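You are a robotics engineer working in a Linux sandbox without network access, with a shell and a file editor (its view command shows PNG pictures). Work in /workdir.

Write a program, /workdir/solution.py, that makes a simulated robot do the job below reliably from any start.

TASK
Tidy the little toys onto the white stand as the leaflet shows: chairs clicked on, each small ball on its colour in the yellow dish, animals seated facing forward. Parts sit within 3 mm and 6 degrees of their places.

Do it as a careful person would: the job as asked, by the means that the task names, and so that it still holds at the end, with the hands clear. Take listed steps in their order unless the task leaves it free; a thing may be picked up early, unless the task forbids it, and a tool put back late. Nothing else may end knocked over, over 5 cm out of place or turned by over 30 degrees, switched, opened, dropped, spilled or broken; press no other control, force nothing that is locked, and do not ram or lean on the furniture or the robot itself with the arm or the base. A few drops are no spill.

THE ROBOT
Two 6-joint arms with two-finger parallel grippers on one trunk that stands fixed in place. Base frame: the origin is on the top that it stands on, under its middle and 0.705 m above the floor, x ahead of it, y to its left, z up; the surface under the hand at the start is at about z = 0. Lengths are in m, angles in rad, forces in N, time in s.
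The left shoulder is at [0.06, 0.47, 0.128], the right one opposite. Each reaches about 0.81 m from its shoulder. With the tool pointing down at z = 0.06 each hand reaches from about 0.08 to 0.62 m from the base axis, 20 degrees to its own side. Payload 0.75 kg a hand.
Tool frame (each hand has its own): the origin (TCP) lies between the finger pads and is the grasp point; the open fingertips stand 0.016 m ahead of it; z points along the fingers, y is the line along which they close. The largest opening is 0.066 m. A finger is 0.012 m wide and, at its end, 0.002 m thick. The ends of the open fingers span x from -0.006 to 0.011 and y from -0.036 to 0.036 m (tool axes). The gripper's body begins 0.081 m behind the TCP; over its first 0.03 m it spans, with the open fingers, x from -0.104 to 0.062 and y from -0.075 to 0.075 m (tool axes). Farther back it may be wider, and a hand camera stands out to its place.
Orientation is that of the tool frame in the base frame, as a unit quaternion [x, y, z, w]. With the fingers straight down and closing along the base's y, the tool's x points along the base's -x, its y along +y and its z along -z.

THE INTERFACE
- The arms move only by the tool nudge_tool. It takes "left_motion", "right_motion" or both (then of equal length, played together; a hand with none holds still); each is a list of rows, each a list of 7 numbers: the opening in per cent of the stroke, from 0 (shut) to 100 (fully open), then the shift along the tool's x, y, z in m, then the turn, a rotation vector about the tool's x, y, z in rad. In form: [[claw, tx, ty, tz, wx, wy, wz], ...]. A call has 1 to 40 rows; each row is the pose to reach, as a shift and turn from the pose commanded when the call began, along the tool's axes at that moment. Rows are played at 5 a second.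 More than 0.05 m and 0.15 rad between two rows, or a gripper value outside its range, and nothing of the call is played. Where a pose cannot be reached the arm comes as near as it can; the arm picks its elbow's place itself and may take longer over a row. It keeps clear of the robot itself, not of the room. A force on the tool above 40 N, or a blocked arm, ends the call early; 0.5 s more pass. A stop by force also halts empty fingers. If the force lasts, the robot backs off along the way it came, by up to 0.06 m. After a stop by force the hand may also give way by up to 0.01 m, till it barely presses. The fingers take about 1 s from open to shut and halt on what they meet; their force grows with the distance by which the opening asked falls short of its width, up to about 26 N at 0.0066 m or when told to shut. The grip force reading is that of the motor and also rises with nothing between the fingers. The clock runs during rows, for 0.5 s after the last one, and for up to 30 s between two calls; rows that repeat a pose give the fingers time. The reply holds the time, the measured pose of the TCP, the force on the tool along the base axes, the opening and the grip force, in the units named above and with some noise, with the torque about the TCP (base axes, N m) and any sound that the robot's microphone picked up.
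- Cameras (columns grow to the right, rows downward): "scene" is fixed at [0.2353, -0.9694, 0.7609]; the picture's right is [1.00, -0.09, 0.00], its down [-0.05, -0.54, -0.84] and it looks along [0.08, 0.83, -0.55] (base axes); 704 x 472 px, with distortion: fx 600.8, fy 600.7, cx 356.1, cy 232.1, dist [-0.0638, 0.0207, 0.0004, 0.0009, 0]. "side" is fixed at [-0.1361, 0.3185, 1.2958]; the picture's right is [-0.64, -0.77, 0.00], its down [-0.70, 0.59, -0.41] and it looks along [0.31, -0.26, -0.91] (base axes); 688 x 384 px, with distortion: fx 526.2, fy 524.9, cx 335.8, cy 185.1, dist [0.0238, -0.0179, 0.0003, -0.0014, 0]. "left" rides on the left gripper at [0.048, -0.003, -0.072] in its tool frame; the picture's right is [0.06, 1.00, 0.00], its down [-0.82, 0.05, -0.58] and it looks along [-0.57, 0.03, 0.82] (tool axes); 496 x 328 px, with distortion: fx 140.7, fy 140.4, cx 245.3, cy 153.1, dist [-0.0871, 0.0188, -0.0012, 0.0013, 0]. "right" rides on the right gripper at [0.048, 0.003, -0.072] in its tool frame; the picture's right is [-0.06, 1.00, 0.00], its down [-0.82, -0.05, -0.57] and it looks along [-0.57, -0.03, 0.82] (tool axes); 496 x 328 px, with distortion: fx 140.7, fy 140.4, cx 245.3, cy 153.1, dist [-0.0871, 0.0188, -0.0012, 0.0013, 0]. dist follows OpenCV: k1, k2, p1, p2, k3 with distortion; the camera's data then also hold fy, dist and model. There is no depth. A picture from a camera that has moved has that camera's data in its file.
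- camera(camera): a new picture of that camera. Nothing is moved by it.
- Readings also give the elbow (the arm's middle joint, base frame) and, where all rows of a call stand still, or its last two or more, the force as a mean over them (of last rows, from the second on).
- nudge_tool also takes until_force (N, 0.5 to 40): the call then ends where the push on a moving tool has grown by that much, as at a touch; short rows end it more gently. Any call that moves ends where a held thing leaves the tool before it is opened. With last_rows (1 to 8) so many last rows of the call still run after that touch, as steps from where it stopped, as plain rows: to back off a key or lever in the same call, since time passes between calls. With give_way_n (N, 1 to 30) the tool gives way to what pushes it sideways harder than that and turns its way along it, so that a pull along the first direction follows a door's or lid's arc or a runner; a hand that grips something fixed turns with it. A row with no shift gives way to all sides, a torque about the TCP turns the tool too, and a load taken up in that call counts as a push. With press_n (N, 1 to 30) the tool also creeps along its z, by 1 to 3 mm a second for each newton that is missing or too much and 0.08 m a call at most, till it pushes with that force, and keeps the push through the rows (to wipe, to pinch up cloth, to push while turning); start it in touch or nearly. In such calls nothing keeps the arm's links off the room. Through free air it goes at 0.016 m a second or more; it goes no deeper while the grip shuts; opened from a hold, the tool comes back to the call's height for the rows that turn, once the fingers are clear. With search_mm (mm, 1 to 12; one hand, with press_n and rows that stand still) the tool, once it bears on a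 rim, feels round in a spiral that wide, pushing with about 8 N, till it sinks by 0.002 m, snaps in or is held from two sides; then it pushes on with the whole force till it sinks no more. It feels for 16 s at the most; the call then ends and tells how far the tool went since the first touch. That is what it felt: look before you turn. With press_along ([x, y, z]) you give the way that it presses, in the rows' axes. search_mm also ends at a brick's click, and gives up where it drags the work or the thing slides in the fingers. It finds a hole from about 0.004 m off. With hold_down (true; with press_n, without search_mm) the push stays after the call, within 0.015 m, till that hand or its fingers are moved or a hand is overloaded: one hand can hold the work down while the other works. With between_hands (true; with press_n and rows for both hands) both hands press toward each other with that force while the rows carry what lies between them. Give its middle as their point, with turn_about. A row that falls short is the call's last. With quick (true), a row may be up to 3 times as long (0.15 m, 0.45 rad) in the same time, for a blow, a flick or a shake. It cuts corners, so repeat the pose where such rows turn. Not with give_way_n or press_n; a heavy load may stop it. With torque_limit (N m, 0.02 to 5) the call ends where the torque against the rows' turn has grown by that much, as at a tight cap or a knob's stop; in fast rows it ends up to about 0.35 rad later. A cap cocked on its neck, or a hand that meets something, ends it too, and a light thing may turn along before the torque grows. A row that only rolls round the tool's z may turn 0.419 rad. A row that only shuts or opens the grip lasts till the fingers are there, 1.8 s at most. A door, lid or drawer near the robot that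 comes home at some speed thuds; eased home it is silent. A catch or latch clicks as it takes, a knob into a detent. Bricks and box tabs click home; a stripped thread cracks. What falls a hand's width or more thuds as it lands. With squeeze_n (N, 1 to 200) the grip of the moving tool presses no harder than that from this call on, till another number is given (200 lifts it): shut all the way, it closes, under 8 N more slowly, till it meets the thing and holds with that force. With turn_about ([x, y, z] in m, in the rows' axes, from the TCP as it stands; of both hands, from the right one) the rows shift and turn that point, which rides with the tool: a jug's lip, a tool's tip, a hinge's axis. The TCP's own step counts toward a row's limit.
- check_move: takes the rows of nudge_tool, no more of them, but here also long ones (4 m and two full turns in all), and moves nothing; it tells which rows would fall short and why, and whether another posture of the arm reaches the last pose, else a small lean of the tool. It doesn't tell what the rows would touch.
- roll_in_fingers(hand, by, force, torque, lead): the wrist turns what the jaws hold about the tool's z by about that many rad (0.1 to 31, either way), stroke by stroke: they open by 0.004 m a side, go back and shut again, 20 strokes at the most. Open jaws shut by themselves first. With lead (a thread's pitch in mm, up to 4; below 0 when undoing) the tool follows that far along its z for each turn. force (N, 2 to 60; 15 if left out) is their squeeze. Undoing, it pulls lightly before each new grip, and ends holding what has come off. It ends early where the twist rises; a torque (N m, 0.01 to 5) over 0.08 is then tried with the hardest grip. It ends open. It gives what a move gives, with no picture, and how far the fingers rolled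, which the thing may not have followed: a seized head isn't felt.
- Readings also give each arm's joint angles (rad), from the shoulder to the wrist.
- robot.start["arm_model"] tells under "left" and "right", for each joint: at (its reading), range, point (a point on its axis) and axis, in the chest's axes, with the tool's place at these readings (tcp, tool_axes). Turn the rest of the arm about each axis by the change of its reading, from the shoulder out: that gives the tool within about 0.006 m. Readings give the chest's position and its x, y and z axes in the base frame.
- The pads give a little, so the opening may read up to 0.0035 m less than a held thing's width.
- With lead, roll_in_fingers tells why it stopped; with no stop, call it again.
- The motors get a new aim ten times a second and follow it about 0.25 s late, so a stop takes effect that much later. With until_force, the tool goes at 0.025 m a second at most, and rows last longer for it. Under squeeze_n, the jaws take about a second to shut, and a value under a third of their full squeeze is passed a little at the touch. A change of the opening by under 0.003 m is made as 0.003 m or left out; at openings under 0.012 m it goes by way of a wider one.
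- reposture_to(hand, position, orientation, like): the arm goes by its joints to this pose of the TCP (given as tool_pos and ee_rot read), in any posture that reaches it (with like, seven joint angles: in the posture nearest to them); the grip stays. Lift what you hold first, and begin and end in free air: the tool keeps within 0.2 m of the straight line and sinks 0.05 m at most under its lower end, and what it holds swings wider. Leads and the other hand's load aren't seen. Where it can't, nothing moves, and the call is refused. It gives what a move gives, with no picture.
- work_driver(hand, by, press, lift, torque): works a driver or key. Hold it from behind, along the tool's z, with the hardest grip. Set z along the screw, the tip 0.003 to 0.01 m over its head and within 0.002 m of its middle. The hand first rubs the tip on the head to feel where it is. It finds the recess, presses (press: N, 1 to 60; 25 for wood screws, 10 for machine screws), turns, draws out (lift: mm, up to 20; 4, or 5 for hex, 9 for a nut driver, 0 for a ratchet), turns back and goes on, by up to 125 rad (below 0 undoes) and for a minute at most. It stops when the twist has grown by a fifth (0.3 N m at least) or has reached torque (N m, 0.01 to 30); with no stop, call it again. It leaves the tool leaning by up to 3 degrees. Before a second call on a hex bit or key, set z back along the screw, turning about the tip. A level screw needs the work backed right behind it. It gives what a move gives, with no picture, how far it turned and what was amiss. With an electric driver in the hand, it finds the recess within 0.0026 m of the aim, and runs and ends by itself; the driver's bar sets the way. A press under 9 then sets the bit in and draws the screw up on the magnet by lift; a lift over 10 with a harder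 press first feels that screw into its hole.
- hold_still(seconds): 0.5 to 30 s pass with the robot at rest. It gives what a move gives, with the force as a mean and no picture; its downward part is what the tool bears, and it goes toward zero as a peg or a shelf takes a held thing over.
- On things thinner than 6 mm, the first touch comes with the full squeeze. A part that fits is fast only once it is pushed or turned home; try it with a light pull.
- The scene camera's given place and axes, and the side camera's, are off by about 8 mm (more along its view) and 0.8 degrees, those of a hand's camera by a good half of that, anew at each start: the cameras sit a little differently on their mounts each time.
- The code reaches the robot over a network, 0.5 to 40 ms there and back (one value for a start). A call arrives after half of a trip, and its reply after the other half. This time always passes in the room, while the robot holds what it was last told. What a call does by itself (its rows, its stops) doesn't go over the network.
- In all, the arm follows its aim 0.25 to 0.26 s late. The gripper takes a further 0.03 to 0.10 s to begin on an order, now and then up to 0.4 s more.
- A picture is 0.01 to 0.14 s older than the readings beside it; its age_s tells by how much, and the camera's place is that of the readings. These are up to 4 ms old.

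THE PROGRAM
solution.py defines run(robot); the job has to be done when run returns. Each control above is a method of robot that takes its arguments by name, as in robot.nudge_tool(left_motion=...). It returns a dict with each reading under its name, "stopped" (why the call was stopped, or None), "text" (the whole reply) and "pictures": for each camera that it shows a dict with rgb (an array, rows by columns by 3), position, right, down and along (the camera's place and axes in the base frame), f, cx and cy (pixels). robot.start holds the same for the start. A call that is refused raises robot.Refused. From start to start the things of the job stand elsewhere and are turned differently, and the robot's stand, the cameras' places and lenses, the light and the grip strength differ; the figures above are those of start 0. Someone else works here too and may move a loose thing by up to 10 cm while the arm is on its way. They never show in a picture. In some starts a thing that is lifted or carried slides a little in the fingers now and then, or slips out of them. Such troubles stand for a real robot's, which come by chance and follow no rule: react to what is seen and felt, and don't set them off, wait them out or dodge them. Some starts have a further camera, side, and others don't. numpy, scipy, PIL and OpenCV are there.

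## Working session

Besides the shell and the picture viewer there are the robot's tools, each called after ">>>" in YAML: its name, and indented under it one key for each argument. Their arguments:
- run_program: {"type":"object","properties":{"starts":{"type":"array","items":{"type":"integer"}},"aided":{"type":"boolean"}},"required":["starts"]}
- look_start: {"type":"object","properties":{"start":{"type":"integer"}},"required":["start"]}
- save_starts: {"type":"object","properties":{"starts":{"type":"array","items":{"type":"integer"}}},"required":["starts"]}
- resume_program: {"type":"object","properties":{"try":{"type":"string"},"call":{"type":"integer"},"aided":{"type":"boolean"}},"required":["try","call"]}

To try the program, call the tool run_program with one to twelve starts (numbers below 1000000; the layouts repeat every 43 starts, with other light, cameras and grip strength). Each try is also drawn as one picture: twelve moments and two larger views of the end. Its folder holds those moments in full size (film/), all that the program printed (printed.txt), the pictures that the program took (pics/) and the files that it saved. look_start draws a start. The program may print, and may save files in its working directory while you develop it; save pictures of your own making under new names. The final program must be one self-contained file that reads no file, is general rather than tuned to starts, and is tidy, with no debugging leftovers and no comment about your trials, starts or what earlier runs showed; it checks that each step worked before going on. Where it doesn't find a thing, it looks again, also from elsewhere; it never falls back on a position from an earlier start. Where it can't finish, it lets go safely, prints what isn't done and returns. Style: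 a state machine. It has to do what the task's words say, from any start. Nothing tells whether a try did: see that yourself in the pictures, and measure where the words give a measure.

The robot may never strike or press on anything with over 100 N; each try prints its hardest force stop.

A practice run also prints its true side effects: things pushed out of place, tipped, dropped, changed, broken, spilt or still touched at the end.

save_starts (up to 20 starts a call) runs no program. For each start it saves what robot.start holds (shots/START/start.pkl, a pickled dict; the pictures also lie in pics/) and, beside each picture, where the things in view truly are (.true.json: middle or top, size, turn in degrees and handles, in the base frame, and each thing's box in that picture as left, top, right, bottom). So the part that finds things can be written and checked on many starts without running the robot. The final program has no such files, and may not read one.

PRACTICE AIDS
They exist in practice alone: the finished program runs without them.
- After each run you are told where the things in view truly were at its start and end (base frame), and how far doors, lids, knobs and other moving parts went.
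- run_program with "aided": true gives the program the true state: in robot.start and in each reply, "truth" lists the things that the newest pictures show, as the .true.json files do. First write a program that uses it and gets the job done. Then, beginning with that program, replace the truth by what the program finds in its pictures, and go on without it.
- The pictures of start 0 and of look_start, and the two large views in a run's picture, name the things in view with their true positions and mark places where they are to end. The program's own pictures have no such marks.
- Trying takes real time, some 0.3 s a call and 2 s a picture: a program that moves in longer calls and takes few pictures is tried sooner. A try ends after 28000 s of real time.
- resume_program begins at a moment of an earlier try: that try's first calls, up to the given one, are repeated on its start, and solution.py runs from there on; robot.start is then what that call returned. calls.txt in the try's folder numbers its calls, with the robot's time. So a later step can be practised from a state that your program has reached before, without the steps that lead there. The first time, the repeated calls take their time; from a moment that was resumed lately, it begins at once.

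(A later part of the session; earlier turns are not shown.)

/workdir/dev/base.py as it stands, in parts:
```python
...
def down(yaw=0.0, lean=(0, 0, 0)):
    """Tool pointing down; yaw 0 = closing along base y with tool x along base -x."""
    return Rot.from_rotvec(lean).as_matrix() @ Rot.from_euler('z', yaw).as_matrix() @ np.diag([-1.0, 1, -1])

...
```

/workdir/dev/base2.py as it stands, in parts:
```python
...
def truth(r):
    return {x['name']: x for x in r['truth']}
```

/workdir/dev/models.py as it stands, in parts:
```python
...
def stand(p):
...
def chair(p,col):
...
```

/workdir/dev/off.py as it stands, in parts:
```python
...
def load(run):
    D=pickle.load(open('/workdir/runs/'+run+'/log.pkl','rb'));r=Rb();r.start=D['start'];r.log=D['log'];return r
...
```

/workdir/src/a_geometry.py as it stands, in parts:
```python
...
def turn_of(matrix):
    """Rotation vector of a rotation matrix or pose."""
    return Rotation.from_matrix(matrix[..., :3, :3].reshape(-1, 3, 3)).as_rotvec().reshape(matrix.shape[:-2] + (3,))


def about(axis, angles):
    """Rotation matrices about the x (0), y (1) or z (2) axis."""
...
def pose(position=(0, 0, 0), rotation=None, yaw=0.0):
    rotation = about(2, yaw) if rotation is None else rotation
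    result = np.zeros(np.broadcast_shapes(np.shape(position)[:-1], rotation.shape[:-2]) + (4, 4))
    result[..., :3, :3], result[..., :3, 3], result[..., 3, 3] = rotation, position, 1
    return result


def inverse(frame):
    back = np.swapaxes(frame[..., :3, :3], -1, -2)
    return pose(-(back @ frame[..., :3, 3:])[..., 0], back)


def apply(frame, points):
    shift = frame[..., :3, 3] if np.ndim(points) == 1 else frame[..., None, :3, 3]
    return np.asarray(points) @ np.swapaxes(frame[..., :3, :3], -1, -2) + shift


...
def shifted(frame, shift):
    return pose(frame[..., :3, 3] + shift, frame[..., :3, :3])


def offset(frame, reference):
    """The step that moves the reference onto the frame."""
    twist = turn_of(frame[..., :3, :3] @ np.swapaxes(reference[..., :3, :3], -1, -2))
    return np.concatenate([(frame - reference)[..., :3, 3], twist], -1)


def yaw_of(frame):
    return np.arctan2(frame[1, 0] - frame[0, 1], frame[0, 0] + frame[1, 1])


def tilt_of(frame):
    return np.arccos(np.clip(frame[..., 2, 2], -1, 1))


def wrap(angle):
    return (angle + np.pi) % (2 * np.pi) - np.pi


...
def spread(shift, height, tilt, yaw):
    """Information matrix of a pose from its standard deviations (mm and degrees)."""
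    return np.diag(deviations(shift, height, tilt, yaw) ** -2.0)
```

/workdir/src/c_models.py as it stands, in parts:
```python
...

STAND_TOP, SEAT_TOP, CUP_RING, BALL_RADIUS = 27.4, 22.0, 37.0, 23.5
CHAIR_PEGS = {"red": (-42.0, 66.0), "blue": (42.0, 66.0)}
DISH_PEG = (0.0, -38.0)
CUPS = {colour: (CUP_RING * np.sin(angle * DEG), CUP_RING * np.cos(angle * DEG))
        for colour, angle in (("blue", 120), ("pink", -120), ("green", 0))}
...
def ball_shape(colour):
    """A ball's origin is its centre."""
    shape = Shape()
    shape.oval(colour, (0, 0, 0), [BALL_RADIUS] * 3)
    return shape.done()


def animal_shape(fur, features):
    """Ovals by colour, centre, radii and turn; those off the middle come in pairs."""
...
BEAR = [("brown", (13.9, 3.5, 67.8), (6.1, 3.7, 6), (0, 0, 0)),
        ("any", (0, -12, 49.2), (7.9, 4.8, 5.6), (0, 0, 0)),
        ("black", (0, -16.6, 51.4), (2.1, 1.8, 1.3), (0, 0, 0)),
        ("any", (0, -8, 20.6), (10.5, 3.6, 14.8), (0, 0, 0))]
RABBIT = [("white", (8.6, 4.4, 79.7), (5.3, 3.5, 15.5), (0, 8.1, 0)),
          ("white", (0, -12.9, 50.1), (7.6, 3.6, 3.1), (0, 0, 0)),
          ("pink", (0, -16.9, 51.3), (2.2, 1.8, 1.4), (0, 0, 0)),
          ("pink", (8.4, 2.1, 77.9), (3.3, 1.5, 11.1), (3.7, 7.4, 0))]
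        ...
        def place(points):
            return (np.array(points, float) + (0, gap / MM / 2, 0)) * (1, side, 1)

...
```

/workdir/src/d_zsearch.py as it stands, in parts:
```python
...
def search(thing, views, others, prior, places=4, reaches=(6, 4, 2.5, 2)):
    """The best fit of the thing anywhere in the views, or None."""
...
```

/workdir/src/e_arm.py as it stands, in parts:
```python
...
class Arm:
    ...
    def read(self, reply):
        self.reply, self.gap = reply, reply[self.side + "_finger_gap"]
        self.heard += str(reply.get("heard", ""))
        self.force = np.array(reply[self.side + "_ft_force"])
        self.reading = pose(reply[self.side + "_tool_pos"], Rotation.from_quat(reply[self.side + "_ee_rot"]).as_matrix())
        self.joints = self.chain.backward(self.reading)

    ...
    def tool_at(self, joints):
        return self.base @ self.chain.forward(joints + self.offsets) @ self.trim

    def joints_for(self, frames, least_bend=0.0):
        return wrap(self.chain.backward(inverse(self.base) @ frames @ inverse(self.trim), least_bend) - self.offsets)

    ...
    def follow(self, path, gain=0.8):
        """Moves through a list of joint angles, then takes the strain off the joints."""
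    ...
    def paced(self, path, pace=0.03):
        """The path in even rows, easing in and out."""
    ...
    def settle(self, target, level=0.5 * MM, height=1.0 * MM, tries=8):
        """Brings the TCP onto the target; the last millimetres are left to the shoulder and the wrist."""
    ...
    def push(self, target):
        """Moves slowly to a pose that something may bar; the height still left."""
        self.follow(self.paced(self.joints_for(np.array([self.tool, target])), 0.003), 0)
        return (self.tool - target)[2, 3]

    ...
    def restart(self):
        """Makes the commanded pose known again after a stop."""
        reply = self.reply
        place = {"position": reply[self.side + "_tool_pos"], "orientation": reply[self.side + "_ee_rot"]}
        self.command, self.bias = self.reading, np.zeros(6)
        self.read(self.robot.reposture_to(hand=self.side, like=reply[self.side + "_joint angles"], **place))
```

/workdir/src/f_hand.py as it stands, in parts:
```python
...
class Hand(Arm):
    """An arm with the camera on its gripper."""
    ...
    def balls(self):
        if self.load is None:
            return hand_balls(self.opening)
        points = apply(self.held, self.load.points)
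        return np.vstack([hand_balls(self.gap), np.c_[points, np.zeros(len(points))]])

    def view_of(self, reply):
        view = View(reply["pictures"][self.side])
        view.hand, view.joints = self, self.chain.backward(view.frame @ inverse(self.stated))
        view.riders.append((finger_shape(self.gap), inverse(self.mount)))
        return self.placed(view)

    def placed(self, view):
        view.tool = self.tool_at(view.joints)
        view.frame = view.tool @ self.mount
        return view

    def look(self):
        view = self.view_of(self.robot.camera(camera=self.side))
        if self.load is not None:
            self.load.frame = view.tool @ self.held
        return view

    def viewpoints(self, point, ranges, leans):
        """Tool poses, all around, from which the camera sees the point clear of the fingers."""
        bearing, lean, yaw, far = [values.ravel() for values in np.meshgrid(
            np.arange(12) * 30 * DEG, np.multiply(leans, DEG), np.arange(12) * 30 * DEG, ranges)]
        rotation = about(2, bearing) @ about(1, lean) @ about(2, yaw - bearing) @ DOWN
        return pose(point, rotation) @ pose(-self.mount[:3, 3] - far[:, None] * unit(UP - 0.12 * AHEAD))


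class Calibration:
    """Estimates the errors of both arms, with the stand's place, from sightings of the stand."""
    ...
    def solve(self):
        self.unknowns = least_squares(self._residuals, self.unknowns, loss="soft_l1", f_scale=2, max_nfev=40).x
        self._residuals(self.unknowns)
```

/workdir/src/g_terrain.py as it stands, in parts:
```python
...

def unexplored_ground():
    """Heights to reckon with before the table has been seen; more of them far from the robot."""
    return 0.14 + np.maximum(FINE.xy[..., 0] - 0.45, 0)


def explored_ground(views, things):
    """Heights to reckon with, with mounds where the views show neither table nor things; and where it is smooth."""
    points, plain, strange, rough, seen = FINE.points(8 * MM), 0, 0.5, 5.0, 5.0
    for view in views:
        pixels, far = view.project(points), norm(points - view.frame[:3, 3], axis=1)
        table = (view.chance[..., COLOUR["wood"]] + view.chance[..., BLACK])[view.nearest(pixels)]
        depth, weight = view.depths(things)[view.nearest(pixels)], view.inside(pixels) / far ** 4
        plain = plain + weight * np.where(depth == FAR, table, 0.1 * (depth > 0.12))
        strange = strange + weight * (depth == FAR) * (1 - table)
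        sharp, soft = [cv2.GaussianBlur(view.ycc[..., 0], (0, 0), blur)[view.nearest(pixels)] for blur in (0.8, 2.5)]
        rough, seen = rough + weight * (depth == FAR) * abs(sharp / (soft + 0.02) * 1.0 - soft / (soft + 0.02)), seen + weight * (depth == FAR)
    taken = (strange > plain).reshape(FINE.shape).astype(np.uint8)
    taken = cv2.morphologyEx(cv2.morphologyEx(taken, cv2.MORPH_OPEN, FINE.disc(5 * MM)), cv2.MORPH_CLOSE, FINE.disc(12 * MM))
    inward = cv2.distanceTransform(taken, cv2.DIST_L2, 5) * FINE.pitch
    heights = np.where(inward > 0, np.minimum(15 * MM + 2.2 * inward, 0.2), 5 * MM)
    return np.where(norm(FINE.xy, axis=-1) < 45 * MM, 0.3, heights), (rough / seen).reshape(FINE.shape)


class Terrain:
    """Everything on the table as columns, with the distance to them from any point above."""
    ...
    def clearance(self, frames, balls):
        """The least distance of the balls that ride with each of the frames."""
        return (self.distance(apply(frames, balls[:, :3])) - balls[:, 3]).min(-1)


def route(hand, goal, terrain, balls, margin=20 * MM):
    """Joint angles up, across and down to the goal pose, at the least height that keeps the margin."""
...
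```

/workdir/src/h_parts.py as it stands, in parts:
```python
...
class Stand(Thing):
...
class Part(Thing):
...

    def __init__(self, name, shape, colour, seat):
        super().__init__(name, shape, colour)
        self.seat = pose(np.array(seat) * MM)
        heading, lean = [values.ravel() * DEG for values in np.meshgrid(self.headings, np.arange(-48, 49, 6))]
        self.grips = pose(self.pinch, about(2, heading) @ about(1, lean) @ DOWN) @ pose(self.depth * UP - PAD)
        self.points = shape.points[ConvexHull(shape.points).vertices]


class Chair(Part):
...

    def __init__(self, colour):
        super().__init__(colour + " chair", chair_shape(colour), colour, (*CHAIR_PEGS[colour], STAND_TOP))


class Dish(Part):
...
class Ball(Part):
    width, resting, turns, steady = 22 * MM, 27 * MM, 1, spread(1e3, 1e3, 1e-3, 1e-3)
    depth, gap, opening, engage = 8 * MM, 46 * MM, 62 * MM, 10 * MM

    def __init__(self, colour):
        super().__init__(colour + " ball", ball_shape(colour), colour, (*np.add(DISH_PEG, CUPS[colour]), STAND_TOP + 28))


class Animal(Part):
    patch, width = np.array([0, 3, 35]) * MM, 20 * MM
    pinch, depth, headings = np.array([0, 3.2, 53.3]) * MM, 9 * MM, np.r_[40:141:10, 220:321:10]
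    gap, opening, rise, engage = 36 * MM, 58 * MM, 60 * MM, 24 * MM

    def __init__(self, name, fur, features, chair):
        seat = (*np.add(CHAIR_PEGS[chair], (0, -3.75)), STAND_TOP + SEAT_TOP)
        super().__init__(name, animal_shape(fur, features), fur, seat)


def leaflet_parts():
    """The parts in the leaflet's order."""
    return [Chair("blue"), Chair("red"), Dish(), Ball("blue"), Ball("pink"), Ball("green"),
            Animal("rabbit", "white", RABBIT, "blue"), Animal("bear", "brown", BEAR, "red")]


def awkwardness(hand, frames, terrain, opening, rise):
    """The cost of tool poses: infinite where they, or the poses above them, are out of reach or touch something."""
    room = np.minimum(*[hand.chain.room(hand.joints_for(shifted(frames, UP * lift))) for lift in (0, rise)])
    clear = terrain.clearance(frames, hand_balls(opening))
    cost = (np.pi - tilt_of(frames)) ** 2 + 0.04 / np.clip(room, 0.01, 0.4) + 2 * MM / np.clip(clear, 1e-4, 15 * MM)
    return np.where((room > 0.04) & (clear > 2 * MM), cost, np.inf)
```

View /workdir/v/a.png

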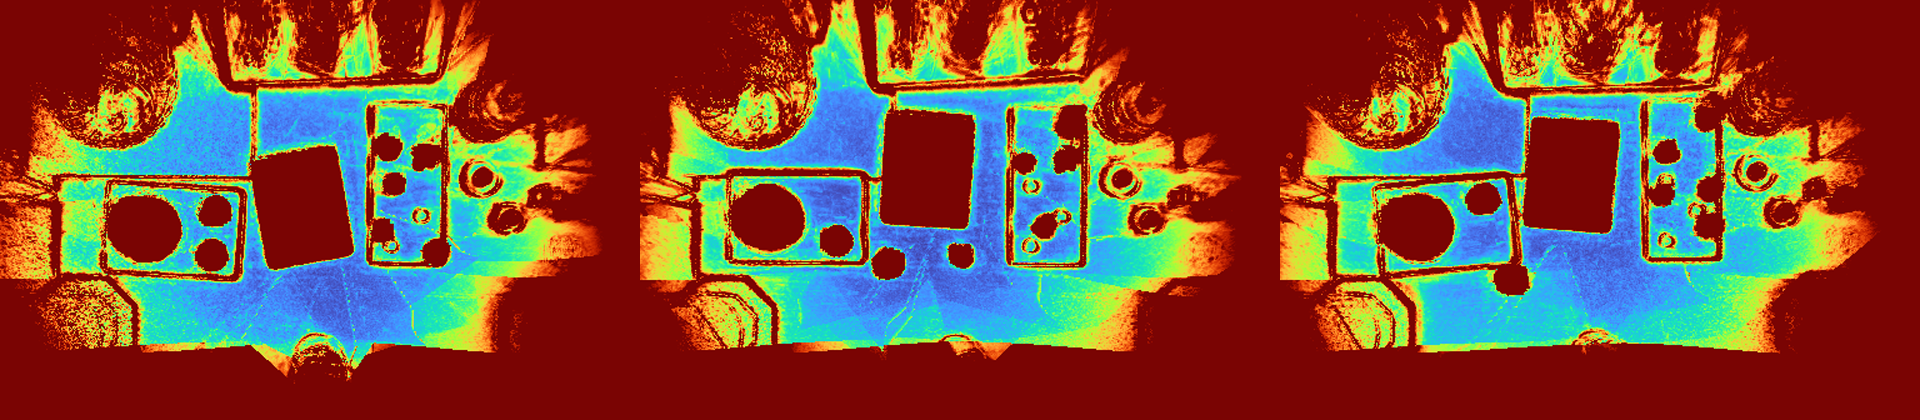

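```bash
cd /workdir; python - <<'E'
s=open('/workdir/src/g_terrain.py').read()
s=s.replace('''        rough, seen = rough + weight * (depth == FAR) * abs(sharp / (soft + 0.02) * 1.0 - soft / (soft + 0.02)), seen + weight * (depth == FAR)
''','''        rough = rough + weight * (depth == FAR) * abs(sharp - soft) / (soft + 0.02)
        seen = seen + weight * (depth == FAR)
''')
s=s.replace("    return np.where(norm(FINE.xy, axis=-1) < 45 * MM, 0.3, heights), (rough / seen).reshape(FINE.shape)",
"""    smooth = cv2.blur((rough / seen).reshape(FINE.shape), (3, 3)) < 0.06
    return np.where(norm(FINE.xy, axis=-1) < TRUNK_RADIUS, 0.3, heights), smooth & (inward == 0)""")
s=s.replace("def unexplored_ground","TRUNK_RADIUS = 45 * MM\n\n\ndef unexplored_ground")
open('/workdir/src/g_terrain.py','w').write(s)
s=open('/workdir/src/h_parts.py').read()
s=s.replace('''    def __init__(self, name, shape, colour, seat):
        super().__init__(name, shape, colour)
        self.seat = pose(np.array(seat) * MM)
''','''    def __init__(self, name, shape, colour, seat, base=None):
        super().__init__(name, shape, colour)
        self.seat, self.base = pose(np.array(seat) * MM), base
        self.seated, self.tries = False, 0
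''')
s=s.replace('''    def __init__(self, colour):
        super().__init__(colour + " ball", ball_shape(colour), colour, (*np.add(DISH_PEG, CUPS[colour]), STAND_TOP + 28))''','''    def __init__(self, colour, dish):
        seat = (*np.add(DISH_PEG, CUPS[colour]), STAND_TOP + BALL_SEAT)
        super().__init__(colour + " ball", ball_shape(colour), colour, seat, dish)''')
s=s.replace("depth, gap, opening, engage = 8 * MM, 46 * MM, 62 * MM, 10 * MM","depth, gap, opening, engage = 8 * MM, 46 * MM, 60 * MM, 4 * MM")
s=s.replace("gap, opening, rise, engage = 36 * MM, 58 * MM, 60 * MM, 24 * MM","gap, opening, rise, engage = 36 * MM, 56 * MM, 62 * MM, 1 * MM")
s=s.replace('''        seat = (*np.add(CHAIR_PEGS[chair], (0, -3.75)), STAND_TOP + SEAT_TOP)
        super().__init__(name, animal_shape(fur, features), fur, seat)''','''        seat = chair.seat[:3, 3] / MM + (0, -3.75, SEAT_TOP)
        super().__init__(name, animal_shape(fur, features), fur, seat, chair)''')
s=s.replace('''    return [Chair("blue"), Chair("red"), Dish(), Ball("blue"), Ball("pink"), Ball("green"),
            Animal("rabbit", "white", RABBIT, "blue"), Animal("bear", "brown", BEAR, "red")]''','''    blue, red, dish = Chair("blue"), Chair("red"), Dish()
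    return [blue, red, dish, *[Ball(colour, dish) for colour in CUPS],
            Animal("rabbit", "white", RABBIT, blue), Animal("bear", "brown", BEAR, red)]''')
s=s.replace('''    cost = (np.pi - tilt_of(frames)) ** 2 + 0.04 / np.clip(room, 0.01, 0.4) + 2 * MM / np.clip(clear, 1e-4, 15 * MM)
    return np.where((room > 0.04) & (clear > 2 * MM), cost, np.inf)''','''    lean, slant = np.pi - tilt_of(frames), abs(frames[..., 2, 1])
    cost = lean ** 2 + 3 * slant + 0.04 / np.clip(room, 0.01, 0.4) + 2 * MM / np.clip(clear, 1e-4, 15 * MM)
    return np.where((room > 0.04) & (clear > 2 * MM) & (lean < 56 * DEG) & (slant < 0.35), cost, np.inf)''')
open('/workdir/src/h_parts.py','w').write(s)
s=open('/workdir/src/c_models.py').read()
s=s.replace("STAND_TOP, SEAT_TOP, CUP_RING, BALL_RADIUS = 27.4, 22.0, 37.0, 23.5","STAND_TOP, SEAT_TOP, CUP_RING, BALL_RADIUS, BALL_SEAT = 27.4, 22.0, 37.0, 22.5, 28.0")
open('/workdir/src/c_models.py','w').write(s)
E
cat > src/j_job.py <<'E'


# ---------------------------------------------------------------- the job

JOINT_WEIGHTS = np.array([3, 3, 3, 1.5, 1.5, 0.5])
ROUGHLY, RESTING, IN_HAND, FIXED = spread(20, 15, 6, 10), spread(10, 3, 0.5, 15), spread(4, 4, 5, 8), spread(1, 1, 0.2, 0.6)
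LANES = {"left": [0.1, 0.33], "right": [-0.15]}
SURE = 0.52   # the score from which on a fit is believed
TRIES = 8     # for each part


def is_near(frame, reference, shift, angle):
    step = offset(frame, reference)
    return norm(step[:3]) < shift * MM and norm(step[3:]) < angle * DEG


class Job:
    """A state machine: each state is a method that returns the next one."""

    def __init__(self, robot):
        self.robot = robot
        self.hands = [Hand(robot, side) for side in ("left", "right")]
        self.stand, self.parts = Stand(), leaflet_parts()
        self.ground, self.smooth = unexplored_ground(), None
        self.hand = self.part = None  # the hand at work and the part in question
        self.grip = None              # the tool's pose in that part's frame
        self.stopover = None          # where the part is to be set down, if not on its seat

    def run(self):
        state = self.survey
        while state:
            try:
                state = state()
            except Stopped:
                state = self.recover

    # -------- what is where

    def things(self, *without):
        return [(thing.shape, thing.frame) for thing in (self.stand, *self.parts)
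                if thing.frame is not None and thing not in without]

    def terrain(self, *without):
        return Terrain(self.ground, self.things(*without, *[hand.load for hand in self.hands]))

    def place_stand(self, frame):
        for part in self.parts:
            if part.seated:
                part.frame = frame @ inverse(self.stand.frame) @ part.frame
        self.stand.frame = frame

    def target(self, height=0.0):
        """The tool's pose that puts its load at the height over where it is to go."""
        goal = self.stand.frame @ self.part.seat if self.stopover is None else self.stopover
        return shifted(goal @ inverse(self.hand.held), UP * height)

    # -------- moving and looking

    def travel(self, goal):
        self.hand.follow(self.hand.paced(route(self.hand, goal, self.terrain(), self.hand.balls())))

    def lift(self, height):
        hand = self.hand
        hand.go(hand.tool_at(hand.joints_for(shifted(hand.tool, UP * height), 0.3)), 0.012)

    def park(self, hand):
        self.hand, rest = hand, pose(hand.chain.shoulder * (1, 0.9, 0) + (0.17, 0, 0.25), DOWN)
        if not is_near(hand.tool, rest, 60, 180):
            self.travel(rest)

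    def use(self, hand):
        for other in self.hands:
            if other is not hand:
                self.park(other)
        self.hand = hand

    def look_at(self, point, ranges, leans, earlier=None):
        """A view of the point: one unlike the earlier ones, or without those one with the hand square."""
        hand = self.hand
        frames = hand.viewpoints(point, ranges, leans)
        joints = hand.joints_for(frames)
        if earlier is None:
            cost = norm(turn_of(frames[:, :3, :3] @ DOWN), axis=1)
        else:
            unlike = [norm((joints - view.joints) * JOINT_WEIGHTS, axis=1) for view in earlier]
            cost = 0.3 * norm((joints - hand.joints) * JOINT_WEIGHTS, axis=1) - np.min(unlike or [0], 0)
        free = (hand.chain.room(joints) > 0.08) & (self.terrain().clearance(frames, hand.balls()) > 22 * MM)
        if free.any():
            self.travel(frames[free][cost[free].argmin()])
        return hand.look()

    def look_around(self, point, count, ranges=(0.26, 0.3)):
        """Several views of the point, by the nearest free hand."""
        free = [hand for hand in self.hands if hand.load is None]
        self.use(min(free, key=lambda hand: norm(hand.chain.shoulder - point)))
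        views = []
        for _ in range(count):
            views.append(self.look_at(point, ranges, (0, 18, 35), views))
        return views

    def sweep(self, hand, lanes):
        """Views of the table along lanes that run away from the robot."""
        self.use(hand)
        return [self.look_at(np.array([x, y, 0.02]), [0.29], (0, 10, 20, 30))
                for number, y in enumerate(lanes) for x in (0.44, 0.29, 0.14)[::(-1) ** number]]

    def sight(self, calibration, view):
        """Calibrates with the stand, if the view shows it."""
        reaches, fit = (12, 8, 5, 3, 2), None
        if calibration.sightings[view.hand]:
            fit = Fit([view], self.stand.shape, calibration.stand, ROUGHLY, (), reaches)
        if fit is None or fit.support < 0.8:
            fit = search(self.stand, [view], [], ROUGHLY, 3, reaches)
        if fit and fit.support > 0.8 and fit.count > 120:
            calibration.add(view, fit)
            calibration.solve()

    def sees_load(self, view):
        """Measures the part between the fingers anew, if it is there."""
        hand, part = self.hand, self.part
        fit = best_fit(part, [view], self.things(part), view.tool @ hand.held, IN_HAND, (10, 6, 4, 2.5, 2))
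        if fit.score < SURE or abs(hand.gap - part.gap) > 9 * MM:
            return False
        hand.held, part.frame = inverse(view.tool) @ fit.frame, fit.frame
        return True

    def sees_stand(self, views):
        """Measures the stand anew, if it is still where it was."""
        fit = Fit(views, self.stand.shape, self.stand.frame, FIXED, self.things(self.stand), (5, 4, 2.5, 2))
        if fit.support < 0.6:
            return False
        self.place_stand(fit.frame)
        return True

    def sits_right(self, part, views):
        """Whether the views show the part on its seat; its pose is kept if they show it at all."""
        seat = self.stand.frame @ part.seat
        fit = best_fit(part, views, self.things(part), seat, spread(5, 3, 3, 10))
        part.frame = fit.frame if fit.score > SURE else None
        return fit.score > SURE and is_near(fit.frame, seat, 2.4, 5)

    # -------- states

    def survey(self):
        """Calibrates both arms on the stand, and finds the parts and whatever else stands about."""
        calibration = Calibration(self.hands)
        views = [hand.view_of(self.robot.start) for hand in self.hands]
        for view in views:
            self.sight(calibration, view)
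        for hand in self.hands:
            self.use(hand)
            around = []
            for _ in range(5):
                around.append(self.look_at(apply(calibration.stand, STAND_TOP * MM * UP), (0.26, 0.3), (0, 18, 35), around))
                self.sight(calibration, around[-1])
            views += around + self.sweep(hand, LANES[hand.side])
        views = [view.hand.placed(view) for view in views]
        self.stand.frame = calibration.stand
        for part in sorted(self.parts, key=lambda part: -part.width):
            fit = search(part, views, self.things(), RESTING)
            if fit and fit.score > SURE:
                part.frame = fit.frame
        self.ground, self.smooth = explored_ground(views, self.things())
        return self.choose

    def choose(self):
        """Turns to the first part of the leaflet that isn't seated."""
        for part in self.parts:
            if not part.seated and part.tries < TRIES and (part.base is None or part.base.seated):
                self.part, part.tries = part, part.tries + 1
                return self.find if part.frame is None else self.plan
        return self.review

    def find(self):
        """Looks for the part where it was last, then all over the table."""
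        part, last = self.part, self.part.frame
        part.frame = fit = None
        if last is not None:
            fit = search(part, self.look_around(last[:3, 3] * (1, 1, 0), 3), self.things(), RESTING)
        if fit is None or fit.score < SURE:
            views = [view for hand in self.hands for view in self.sweep(hand, LANES[hand.side])]
            fit = search(part, views, self.things(), RESTING)
        if fit and fit.score > SURE:
            part.frame = fit.frame
            self.ground[norm(FINE.xy - fit.frame[:2, 3], axis=-1) < part.shape.radius + 15 * MM] = 5 * MM
        else:
            part.tries += 2
        return self.choose

    def find_stand(self):
        """Looks for the stand with the free hand, while the other one keeps its load."""
        carrier = self.hand
        self.lift(40 * MM)
        views = self.look_around(self.stand.frame[:3, 3], 3)
        seated = [part for part in self.parts if part.seated]
        fit = search(self.stand, views, self.things(self.stand, *seated), RESTING)
        if fit:
            self.place_stand(fit.frame)
            self.sees_stand(views)
        self.part.tries += 1
        self.use(carrier)
        return self.carry

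    def costs(self, terrain, frames):
        """The awkwardness of each grip, for each hand, on the part at these poses."""
        part = self.part
        cost = np.array([awkwardness(hand, frames[..., None, :, :] @ part.grips, terrain, part.opening, part.rise)
                         for hand in self.hands])
        return cost

    def stopovers(self, terrain):
        """Upright poses on smooth, free table, as near to both arms as may be."""
        part = self.part
        room = cv2.distanceTransform((self.smooth & (terrain.heights < 6 * MM)).astype(np.uint8), cv2.DIST_L2, 5) * FINE.pitch
        far = np.max([norm(FINE.xy - hand.chain.shoulder[:2], axis=-1) for hand in self.hands], 0)
        cost = far - terrain.layers[5].clip(0, 0.09) + 9 * np.maximum(part.width + 8 * MM - room, 0)
        spots = []
        for _ in range(3):
            spots.append(FINE.xy[np.unravel_index(cost.argmin(), FINE.shape)])
            cost[norm(FINE.xy - spots[-1], axis=-1) < 50 * MM] += 1
        return np.array([pose((*spot, part.resting - 3 * MM), yaw=yaw) for spot in spots for yaw in part.yaws[::2]])

    def plan(self):
        """Chooses the hand and the grip, and a stopover on the table if one grip won't do."""
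        part, terrain = self.part, self.terrain(self.part)
        loose = (lambda cost: cost.min(-1, keepdims=True)) if isinstance(part, Ball) else (lambda cost: cost)
        taking, putting = self.costs(terrain, part.frame), loose(self.costs(terrain, self.stand.frame @ part.seat))
        cost, self.stopover = taking + putting, None
        if cost.min() > 2.0:
            stopovers = self.stopovers(terrain)
            between = loose(self.costs(terrain, stopovers))
            onward = (between + putting[:, None]).min((0, 2))
            both = taking[:, None] + between + onward[:, None]
            if both.min() < cost.min():
                choice = both.min((0, 2)).argmin()
                cost, self.stopover = both[:, choice], stopovers[choice]
        if not np.isfinite(cost.min()):
            return self.find
        hand, grip = np.unravel_index(cost.argmin(), cost.shape)
        self.grip = part.grips[grip]
        self.use(self.hands[hand])
        return self.approach

    def approach(self):
        """Lowers the open hand around the part, which it watches on the way."""
        hand, part = self.hand, self.part
        hand.opening, planned = part.opening, part.frame
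        self.travel(shifted(planned @ self.grip, UP * part.rise))
        for share in (0.6, 0.0, None):
            fit = best_fit(part, [hand.look()], self.things(part), part.frame, RESTING)
            if fit.score < SURE or not is_near(fit.frame, planned, 8, 12):
                self.lift(part.rise)
                part.frame = fit.frame if fit.score > SURE else part.frame
                return self.choose if fit.score > SURE else self.find
            part.frame = fit.frame
            if share is not None:
                hand.go(shifted(part.frame @ self.grip, UP * share * part.rise), 0.008)
        hand.settle(part.frame @ self.grip, 1.5 * MM, 1 * MM, 3)
        return self.grasp

    def grasp(self):
        """Closes the fingers and lifts."""
        hand, part = self.hand, self.part
        hand.load, hand.held = part, inverse(hand.tool) @ part.frame
        hand.held[1, 3] -= apply(hand.held, part.pinch)[1]
        hand.grip(0)
        if abs(hand.gap - part.gap) > 9 * MM:
            return self.let_go
        self.lift(part.rise)
        return self.carry if self.sees_load(hand.look()) else self.let_go

    def carry(self):
        """Brings the part over where it is to go."""
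        hand, part = self.hand, self.part
        if part.tries > TRIES + 2:
            return self.let_go
        if isinstance(part, Ball):
            goal = self.target() @ hand.held
            grip = part.grips[self.costs(self.terrain(), goal)[self.hands.index(hand)].argmin()]
            hand.held = pose(hand.held[:3, 3], grip[:3, :3].T)
        self.travel(self.target(part.rise))
        return self.lower

    def lower(self):
        """Lines the part up just over its place, watching both, and pushes it down."""
        hand, part = self.hand, self.part
        for height in (part.engage + 4 * MM, part.engage + 2 * MM):
            view = hand.look()
            if not self.sees_load(view):
                return self.let_go
            if self.stopover is None and not self.sees_stand([view]):
                return self.find_stand
            hand.go(self.target(height), 0.008)
            hand.settle(self.target(height), 0.6 * MM)
        hand.heard = ""
        left = hand.push(self.target(-4 * MM))
        if left > 6 * MM:
            part.tries += 1
            self.lift(15 * MM)
            return self.carry
        return self.click if isinstance(part, Chair) and self.stopover is None else self.release

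    def click(self):
        """Presses the chair ever harder till it is heard to snap on."""
        hand = self.hand
        for depth in np.arange(9, 50, 5) * MM:
            if "snap" in hand.heard or hand.force[2] > 30:
                break
            hand.push(self.target(-depth))
        return self.release

    def release(self):
        """Opens the fingers, rises and checks how the part sits."""
        hand, part = self.hand, self.part
        hand.grip(0, 2)
        part.frame, hand.load = hand.tool @ hand.held, None
        hand.grip(part.opening)
        self.lift(part.rise)
        if self.stopover is None:
            views = [hand.look()]
            self.sees_stand(views)
            part.seated = self.sits_right(part, views)
        return self.choose

    def let_go(self):
        """Gives up a hold that has failed."""
        hand, part = self.hand, self.part
        part.frame, hand.load = hand.tool @ hand.held, None
        hand.grip(part.opening)
        self.lift(40 * MM)
        return self.find

    def recover(self):
        """Goes on after a move was stopped."""
        self.hand.restart()
        if self.part is None:
            return self.survey
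        self.part.tries += 1
        if self.hand.load is None:
            self.lift(40 * MM)
            return self.choose
        return self.carry if self.sees_load(self.hand.look()) else self.let_go

    def review(self):
        """Looks the finished work over."""
        views = self.look_around(apply(self.stand.frame, 50 * MM * UP), 3, (0.22, 0.26))
        self.sees_stand(views)
        for part in self.parts:
            if part.seated and not self.sits_right(part, views):
                part.seated = False
                return self.choose
        return self.finish

    def finish(self):
        for hand in self.hands:
            self.park(hand)
        missing = [part.name for part in self.parts if not part.seated]
        print("Not in place: " + ", ".join(missing) if missing else "All toys are in place.")


def run(robot):
    Job(robot).run()
E
cat > dev/wrap.py <<'E'
"""Logs states and fits of the job; appended to the program in practice."""
import pickle,time,json,traceback
np.set_printoptions(precision=1,suppress=True,linewidth=220)
_U=np.array([MM,MM,MM,DEG,DEG,DEG]);_OUT=open('notes.txt','w');_J={}
_N={'stand':'white toy stand','dish':'little yellow dish','red chair':'little red chair','blue chair':'little blue chair','pink ball':'small pink spiky ball','blue ball':'small blue spiky ball','green ball':'small green spiky ball','bear':'little brown bear','rabbit':'little white rabbit'}
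def _note(*a):print(*a,file=_OUT,flush=True)
class _Rec:
    def __init__(s,robot):s.r=robot;s.start=robot.start;s.Refused=robot.Refused;s.log=[];s.truth={};s.clock=0;s.seen(robot.start)
    def seen(s,r):
        for x in r.get('truth',[]):
            o=s.truth.get(x['name']);j=_J.get('job')
            if o and j and norm(np.subtract(o['centre'],x['centre']))>.004 and not any(h.load is not None and _N[h.load.name]==x['name'] for h in j.hands) and not(j.part and _N[j.part.name]==x['name'] and _J['state'] in('release',)):_note('   MOVED',x['name'],o['centre'],x['centre'],x['yaw'],x['tilt'])
            s.truth[x['name']]=x
        s.clock=r.get('clock',s.clock)
    def __getattr__(s,n):
        def f(**k):
            try:r=getattr(s.r,n)(**k)
            except s.Refused as e:_note('   REFUSED',n,e);raise
            s.log.append((n,k,r));s.seen(r)
            if r.get('heard') or r.get('stopped'):_note('   call',len(s.log),'HEARD',r.get('heard'),'STOPPED',r.get('stopped'))
            return r
        return f
def _tp(t):
    M=pose(t['centre'],yaw=t['yaw']*DEG)
    if 'ball' not in t['name']:M[2,3]=t['foot_top_z'][0]
    return M
def _rel(j,p):
    T=j.robot.truth
    if _N[p.name] not in T or _N['stand'] not in T:return ''
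    t=T[_N[p.name]];M=inverse(_tp(T[_N['stand']])@p.seat)@_tp(t)
    return 'TRUE %s'%(M[:3,3]*1e3)+('' if 'ball' in p.name else ' yaw %.0f tilt %s'%(yaw_of(M)/DEG,t['tilt']))
def _state(n):
    f=getattr(Job,n)
    def g(s):
        _J['state']=n
        if n!='choose':_note('%s %s %s call %d t %.0f'%(n.upper(),s.part.name if s.part else '',s.hand.side if s.hand else '',len(s.robot.log),s.robot.clock))
        r=f(s)
        if n=='plan':_note('   grip lean %.0f stopover %s'%(180-tilt_of(s.grip)/DEG,None if s.stopover is None else s.stopover[:3,3]*1e3))
        if n=='grasp':_note('   gap %.1f'%(s.hand.gap*1e3))
        if n=='survey':_note('   missing',[p.name for p in s.parts if p.frame is None])
        return r
    setattr(Job,n,g)
for _n in _STATES:_state(_n)
_bf=best_fit
def best_fit(thing,views,others,start,*a,**k):
    f=_bf(thing,views,others,start,*a,**k)
    if _J['state']!='survey' or (f.score>.45 and thing.name!='stand'):_note('   fit %s sc %.2f sup %.2f n %d'%(thing.name,f.score,f.support,f.count),offset(f.frame,start)/_U if _J['state'] not in('survey','find') else f.frame[:3,3]*1e3,_rel(_J['job'],thing) if _J['state'] in('release','review','lower') and thing.name!='stand' else '')
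    return f
_ss=Job.sees_stand
def _s(s,v):
    o=s.stand.frame;r=_ss(s,v);d=offset(s.stand.frame,o)/_U
    if not r or abs(d[:3]).max()>1:_note('   stand',r,d)
    return r
Job.sees_stand=_s
_pu=Arm.push
def _p(s,t):
    e=offset(s.tool,t)/_U;r=_pu(s,t);_note('   push from',e,'to',offset(s.tool,t)/_U,'f',s.force);return r
Arm.push=_p
def run(robot):
    robot=_Rec(robot);t=time.time()
    try:
        _J['state']='';j=Job(robot);_J['job']=j;j.run()
    except BaseException:_note(traceback.format_exc());raise
    finally:
        _note('END real %.0f s, cpu %.0f s, clock %.0f'%(time.time()-t,time.process_time(),robot.clock));pickle.dump(dict(log=robot.log,start=robot.start),open('log.pkl','wb'))
E
cat > build.py <<'E'
import glob,sys,re
s=''.join(open(f).read() for f in sorted(glob.glob('/workdir/src/*.py')))
if 'dev' in sys.argv:
    st=re.findall(r'    def (\w+)\(self\):',s[s.index('# -------- states'):])
    s+='\n\n_STATES=%r\n'%st+open('/workdir/dev/wrap.py').read()
open('/workdir/solution.py','w').write(s);compile(s,'solution.py','exec');print(len(s.splitlines()),'lines')
E
python build.py dev
```

```text
1509 lines
```

>>> run_program:
  starts: [0,25]
  aided: true

```text
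start 0: the program ran to its end; ended at 1013 s after 472 calls; force stops 0; side effects: none; picture: runs/014_start0/film.png
truly, at the start (base frame, m): white toy stand middle [0.303, 0.039, 0.022], turned -79.0 degrees; little yellow dish middle [0.257, 0.343, 0.017], turned -68.0 degrees; small pink spiky ball middle [0.256, -0.121, 0.029], turned 145.0 degrees; small blue spiky ball middle [0.219, -0.224, 0.029], turned -90.0 degrees; small green spiky ball middle [0.35, -0.142, 0.03], turned -90.0 degrees; little brown bear middle [0.405, -0.203, 0.042], turned -75.0 degrees; little white rabbit middle [0.42, -0.131, 0.052], turned 66.0 degrees; little red chair middle [0.294, 0.211, 0.028], turned -81.0 degrees; little blue chair middle [0.206, 0.216, 0.028], turned -113.0 degrees; tray of little toys middle [0.35, -0.172, 0.007], turned -90.0 degrees; green stacking ring middle [0.365, -0.315, 0.009], turned -90.0 degrees; yellow stacking ring middle [0.5, -0.325, 0.061], turned -90.0 degrees; orange stacking ring middle [0.5, -0.325, 0.043], turned -90.0 degrees; blue stacking ring middle [0.285, -0.37, 0.009], turned -90.0 degrees; red stacking ring middle [0.5, -0.325, 0.025], turned -90.0 degrees; ring stacker middle [0.5, -0.325, 0.072], turned -90.0 degrees
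truly, at the end (base frame, m): white toy stand middle [0.303, 0.039, 0.022], turned -79.0 degrees; little yellow dish middle [0.253, 0.344, 0.017], turned -70.0 degrees; small pink spiky ball middle [0.256, -0.121, 0.029], turned 145.0 degrees; small blue spiky ball middle [0.219, -0.224, 0.029], turned -90.0 degrees; small green spiky ball middle [0.35, -0.142, 0.03], turned -90.0 degrees; little brown bear middle [0.356, 0.092, 0.086], turned -78.0 degrees; little white rabbit middle [0.37, 0.009, 0.097], turned -79.0 degrees; little red chair middle [0.36, 0.092, 0.05], turned -80.0 degrees; little blue chair middle [0.376, 0.01, 0.05], turned -80.0 degrees; blue stacking ring middle [0.285, -0.37, 0.009], turned -90.0 degrees; blue cylinder block middle [0.308, -0.493, 0.019], turned -73.0 degrees; red cube block middle [0.33, -0.44, 0.016], turned -90.0 degrees; yellow triangle block middle [0.335, -0.543, 0.019], turned -56.0 degrees; tray of little chairs middle [0.255, 0.293, 0.007], turned -93.0 degrees; green stacking ring middle [0.365, -0.315, 0.009], turned -90.0 degrees; shape sorter lid middle [0.463, -0.515, 0.089], turned to -0.0 degrees (shut 0.0, open 115.0)
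truly, parts that move: shape sorter lid turns from 0 (shut) to 115 (open) degrees: -0 at the start, -0 to -0 on the way, -0 at the end; left birch drawer slides from 0 (shut) to 304 (open) mm: 0 at the start, 0 to 0 on the way, 0 at the end; top grey drawer slides from 0 (shut) to 296 (open) mm: 0 at the start, 0 to 0 on the way, 0 at the end
Not in place: blue chair, red chair, dish, blue ball, pink ball, green ball, rabbit

start 25: the program ran to its end; ended at 1895 s after 925 calls; force stops 0; side effects: none; picture: runs/014_start25/film.png
truly, at the start (base frame, m): white toy stand middle [0.343, 0.048, 0.022], turned 5.0 degrees; little yellow dish middle [0.302, 0.371, 0.017], turned -63.0 degrees; small pink spiky ball middle [0.494, 0.13, 0.024], turned -15.0 degrees; small blue spiky ball middle [0.331, -0.2, 0.029], turned 128.0 degrees; small green spiky ball middle [0.35, -0.142, 0.03], turned -90.0 degrees; little brown bear middle [0.479, -0.042, 0.037], turned -61.0 degrees; little white rabbit middle [0.435, -0.148, 0.052], turned 138.0 degrees; little red chair middle [0.351, 0.225, 0.028], turned 61.0 degrees; little blue chair middle [0.168, 0.129, 0.023], turned 27.0 degrees; tray of little toys middle [0.35, -0.172, 0.007], turned -90.0 degrees; green stacking ring middle [0.365, -0.315, 0.009], turned -90.0 degrees; tray of little chairs middle [0.304, 0.321, 0.007], turned -88.0 degrees; yellow stacking ring middle [0.5, -0.325, 0.061], turned -90.0 degrees; orange stacking ring middle [0.5, -0.325, 0.043], turned -90.0 degrees; toy corner leaflet middle [0.651, -0.034, 0.133], turned -89.0 degrees; red stacking ring middle [0.5, -0.325, 0.025], turned -90.0 degrees
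truly, at the end (base frame, m): white toy stand middle [0.34, 0.06, 0.022], turned 6.0 degrees; little yellow dish middle [0.344, 0.023, 0.039], turned 3.0 degrees; small pink spiky ball middle [0.313, 0.002, 0.056], turned 82.0 degrees; small blue spiky ball middle [0.377, 0.006, 0.056], turned 34.0 degrees; small green spiky ball middle [0.342, 0.06, 0.056], turned 122.0 degrees; little brown bear middle [0.294, 0.136, 0.083], turned -8.0 degrees; little white rabbit middle [0.378, 0.153, 0.088], turned -8.0 degrees; little red chair middle [0.292, 0.122, 0.05], turned 6.0 degrees; little blue chair middle [0.375, 0.13, 0.05], turned 9.0 degrees; blue stacking ring middle [0.285, -0.37, 0.009], turned -90.0 degrees; blue cylinder block middle [0.308, -0.493, 0.019], turned -73.0 degrees; red cube block middle [0.33, -0.44, 0.016], turned -90.0 degrees; yellow triangle block middle [0.335, -0.543, 0.019], turned -56.0 degrees; tray of little chairs middle [0.304, 0.321, 0.007], turned -88.0 degrees; green stacking ring middle [0.365, -0.315, 0.009], turned -90.0 degrees; shape sorter lid middle [0.463, -0.515, 0.089], turned to -0.0 degrees (shut 0.0, open 115.0)
truly, parts that move: shape sorter lid turns from 0 (shut) to 115 (open) degrees: -0 at the start, -0 to -0 on the way, -0 at the end
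Not in place: blue chair, red chair, dish, blue ball, pink ball, green ball, rabbit, bear
```

```bash
cd /workdir; wc -l runs/014_start0/notes.txt runs/014_start25/notes.txt; head -90 runs/014_start0/notes.txt | cut -c1-200
```

```text
  210 runs/014_start0/notes.txt
  470 runs/014_start25/notes.txt
  680 total
SURVEY   call 0 t 0
   fit dish sc 0.75 sup 0.83 n 797 [260.  340.7   8.1] 
   fit blue chair sc 0.82 sup 0.86 n 233 [207.6 214.2   7.7] 
   fit blue chair sc 0.46 sup 0.49 n 118 [ 279.7 -373.9   -0.3] 
   fit red chair sc 0.80 sup 0.83 n 223 [295.7 208.9   6.3] 
   fit blue ball sc 0.79 sup 0.73 n 141 [ 215.3 -227.1   28.7] 
   fit pink ball sc 0.77 sup 0.77 n 137 [ 254.1 -123.    28.9] 
   fit green ball sc 0.88 sup 0.92 n 143 [ 348.2 -145.6   28.2] 
   fit rabbit sc 0.80 sup 0.85 n 207 [ 418.1 -135.5    5.8] 
   fit bear sc 0.64 sup 0.82 n 231 [ 403.  -208.2    3.6] 
   missing []
PLAN blue chair right call 45 t 129
   grip lean 6 stopover None
APPROACH blue chair left call 46 t 149
   fit blue chair sc 0.85 sup 0.86 n 123 [-0.2 -0.6  0.  -0.  -0.1  0.4] 
   fit blue chair sc 0.84 sup 0.84 n 134 [ 0.3 -0.2 -0.2 -0.1  0.1 -1. ] 
   fit blue chair sc 0.83 sup 0.83 n 160 [-0.1  0.4  0.1 -0.  -0.1  0.9] 
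GRASP blue chair left call 52 t 159
   fit blue chair sc 0.88 sup 0.90 n 179 [-0.4  0.6 -0.6  0.   0.3 -0.2] 
   gap 54.6
CARRY blue chair left call 55 t 164
LOWER blue chair left call 56 t 168
   fit blue chair sc 0.90 sup 0.92 n 174 [-0.  -0.   0.1 -0.1 -0.4  0.8] TRUE [-0.8 -0.7 43.6] yaw 0 tilt 1
   fit blue chair sc 0.88 sup 0.89 n 176 [ 0.1  0.  -0.1  0.1 -0.1  0.3] TRUE [ 0.4  0.1 13.6] yaw -1 tilt 1
   call 68 HEARD snap STOPPED None
   push from [-0.1 -0.1 16.3  0.1 -0.1 -0.1] to [ 0.5  0.6  3.5 -0.3 -0.1  0.4] f [-0.3  1.5 -3.1]
CLICK blue chair left call 68 t 184
RELEASE blue chair left call 68 t 184
   fit blue chair sc 0.87 sup 0.88 n 126 [-0.1 -0.   0.1  0.2 -0.2 -0.8] TRUE [ 0.4  0.1 -0.4] yaw -1 tilt 0
PLAN red chair left call 72 t 190
   grip lean 0 stopover None
APPROACH red chair left call 72 t 190
   fit red chair sc 0.85 sup 0.88 n 121 [ 0.8 -1.   0.8 -0.1 -0.1 -0.2] 
   fit red chair sc 0.86 sup 0.89 n 143 [-0.1  0.   0.1 -0.2  0.   0.4] 
   fit red chair sc 0.87 sup 0.92 n 174 [-0.2  0.2 -0.1 -0.   0.4  0.2] 
GRASP red chair left call 79 t 201
   fit red chair sc 0.88 sup 0.92 n 182 [ 0.   0.1 -0.1  0.4 -0.2  0.1] 
   gap 54.6
CARRY red chair left call 82 t 205
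LOWER red chair left call 83 t 208
   fit red chair sc 0.86 sup 0.94 n 187 [-0.2  0.3 -1.1  0.4  0.2  4.7] TRUE [ 1.6 -1.1 43.6] yaw 3 tilt 2
   fit red chair sc 0.85 sup 0.95 n 182 [-0.1 -0.1 -0.1 -0.2  0.7 -0.3] TRUE [ 0.1  1.2 12.6] yaw -1 tilt 1
   call 98 HEARD snap STOPPED None
   push from [-0.9  1.8 16.1 -0.8 -0.7  0.2] to [ 0.1 -0.6  4.2 -0.3 -0.1 -0. ] f [ 1.6 -3.6  2.3]
CLICK red chair left call 98 t 228
RELEASE red chair left call 98 t 228
   fit red chair sc 0.86 sup 0.91 n 129 [ 0.  -0.   0.2 -0.4 -0.7 -1. ] TRUE [ 0.8  0.1 -0.4] yaw -1 tilt 0
PLAN dish left call 102 t 234
   grip lean 0 stopover None
APPROACH dish left call 102 t 234
   fit dish sc 0.84 sup 0.92 n 377 [ 0.5  0.5  0.2 -0.7  0.2 -0.1] 
   fit dish sc 0.86 sup 0.94 n 352 [ 0.   0.3 -0.2 -0.1  0.1  0. ] 
   fit dish sc 0.89 sup 0.93 n 310 [ 0.5 -0.   0.1  0.2 -0.2 -0. ] 
GRASP dish left call 108 t 245
   call 110 HEARD None STOPPED stopped in row 7 (left hand): the held thing left the tool; the commanded pose is now the measured one
RECOVER dish left call 110 t 249
   fit dish sc 0.26 sup 0.32 n 28 [ 0.8  1.6  0.5  3.2  2.1 -2.8] 
LET_GO dish left call 112 t 250
FIND dish left call 114 t 255
   call 117 HEARD None STOPPED stopped in row 31 (left hand): the arm was blocked (upper arm on something outside); the commanded pose is now the measured one
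RECOVER dish left call 117 t 264
FIND dish left call 119 t 267
   fit dish sc 0.75 sup 0.86 n 784 [258.  341.3   8.2] 
   fit dish sc 0.18 sup 0.27 n 36 [ 526.7 -375.1    0.2] 
   fit dish sc 0.08 sup 0.29 n 59 [ 624.5 -187.6    2.9] 
PLAN dish right call 138 t 303
   grip lean 0 stopover None
APPROACH dish left call 139 t 309
   fit dish sc 0.80 sup 0.86 n 378 [ 0.8 -0.1 -0.1  0.2  0.2 -0.1] 
   fit dish sc 0.77 sup 0.82 n 348 [-0.1  0.1 -0.2  0.  -0.   0.1] 
   fit dish sc 0.77 sup 0.84 n 333 [ 0.1 -0.3 -0.  -0.6 -0.2 -0. ] 
GRASP dish left call 145 t 320
   call 147 HEARD None STOPPED stopped in row 5 (left hand): the held thing left the tool; the commanded pose is now the measured one
RECOVER dish left call 147 t 324
   fit dish sc 0.77 sup 0.83 n 304 [ -0.1   2.4 -38.3  -0.4   0.7   1.9] 
LET_GO dish left call 149 t 325
FIND dish left call 151 t 329
   call 154 HEARD None STOPPED stopped in row 12 (left hand): the arm was blocked; the commanded pose is now the measured one
RECOVER dish left call 154 t 335
FIND dish left call 156 t 338
   fit dish sc 0.74 sup 0.81 n 729 [255.8 342.1   7.6] 
   fit dish sc 0.19 sup 0.30 n 36 [ 526.2 -372.5    1.8] 
   fit dish sc 0.08 sup 0.30 n 66 [ 625.9 -181.4    0.3] 
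PLAN rabbit right call 175 t 376
   grip lean 12 stopover None
APPROACH rabbit right call 175 t 376
   fit rabbit sc 0.78 sup 0.85 n 83 [-0.2  0.1  0.6 -0.  -0.3  0.3] 
   fit rabbit sc 0.79 sup 0.86 n 94 [ 0.5 -0.2  0.3 -0.4 -0.5  0.2] 
   fit rabbit sc 0.83 sup 0.90 n 134 [ 0.9  0.9 -1.   0.3  0.1 -0.9] 
GRASP rabbit right call 182 t 389
```

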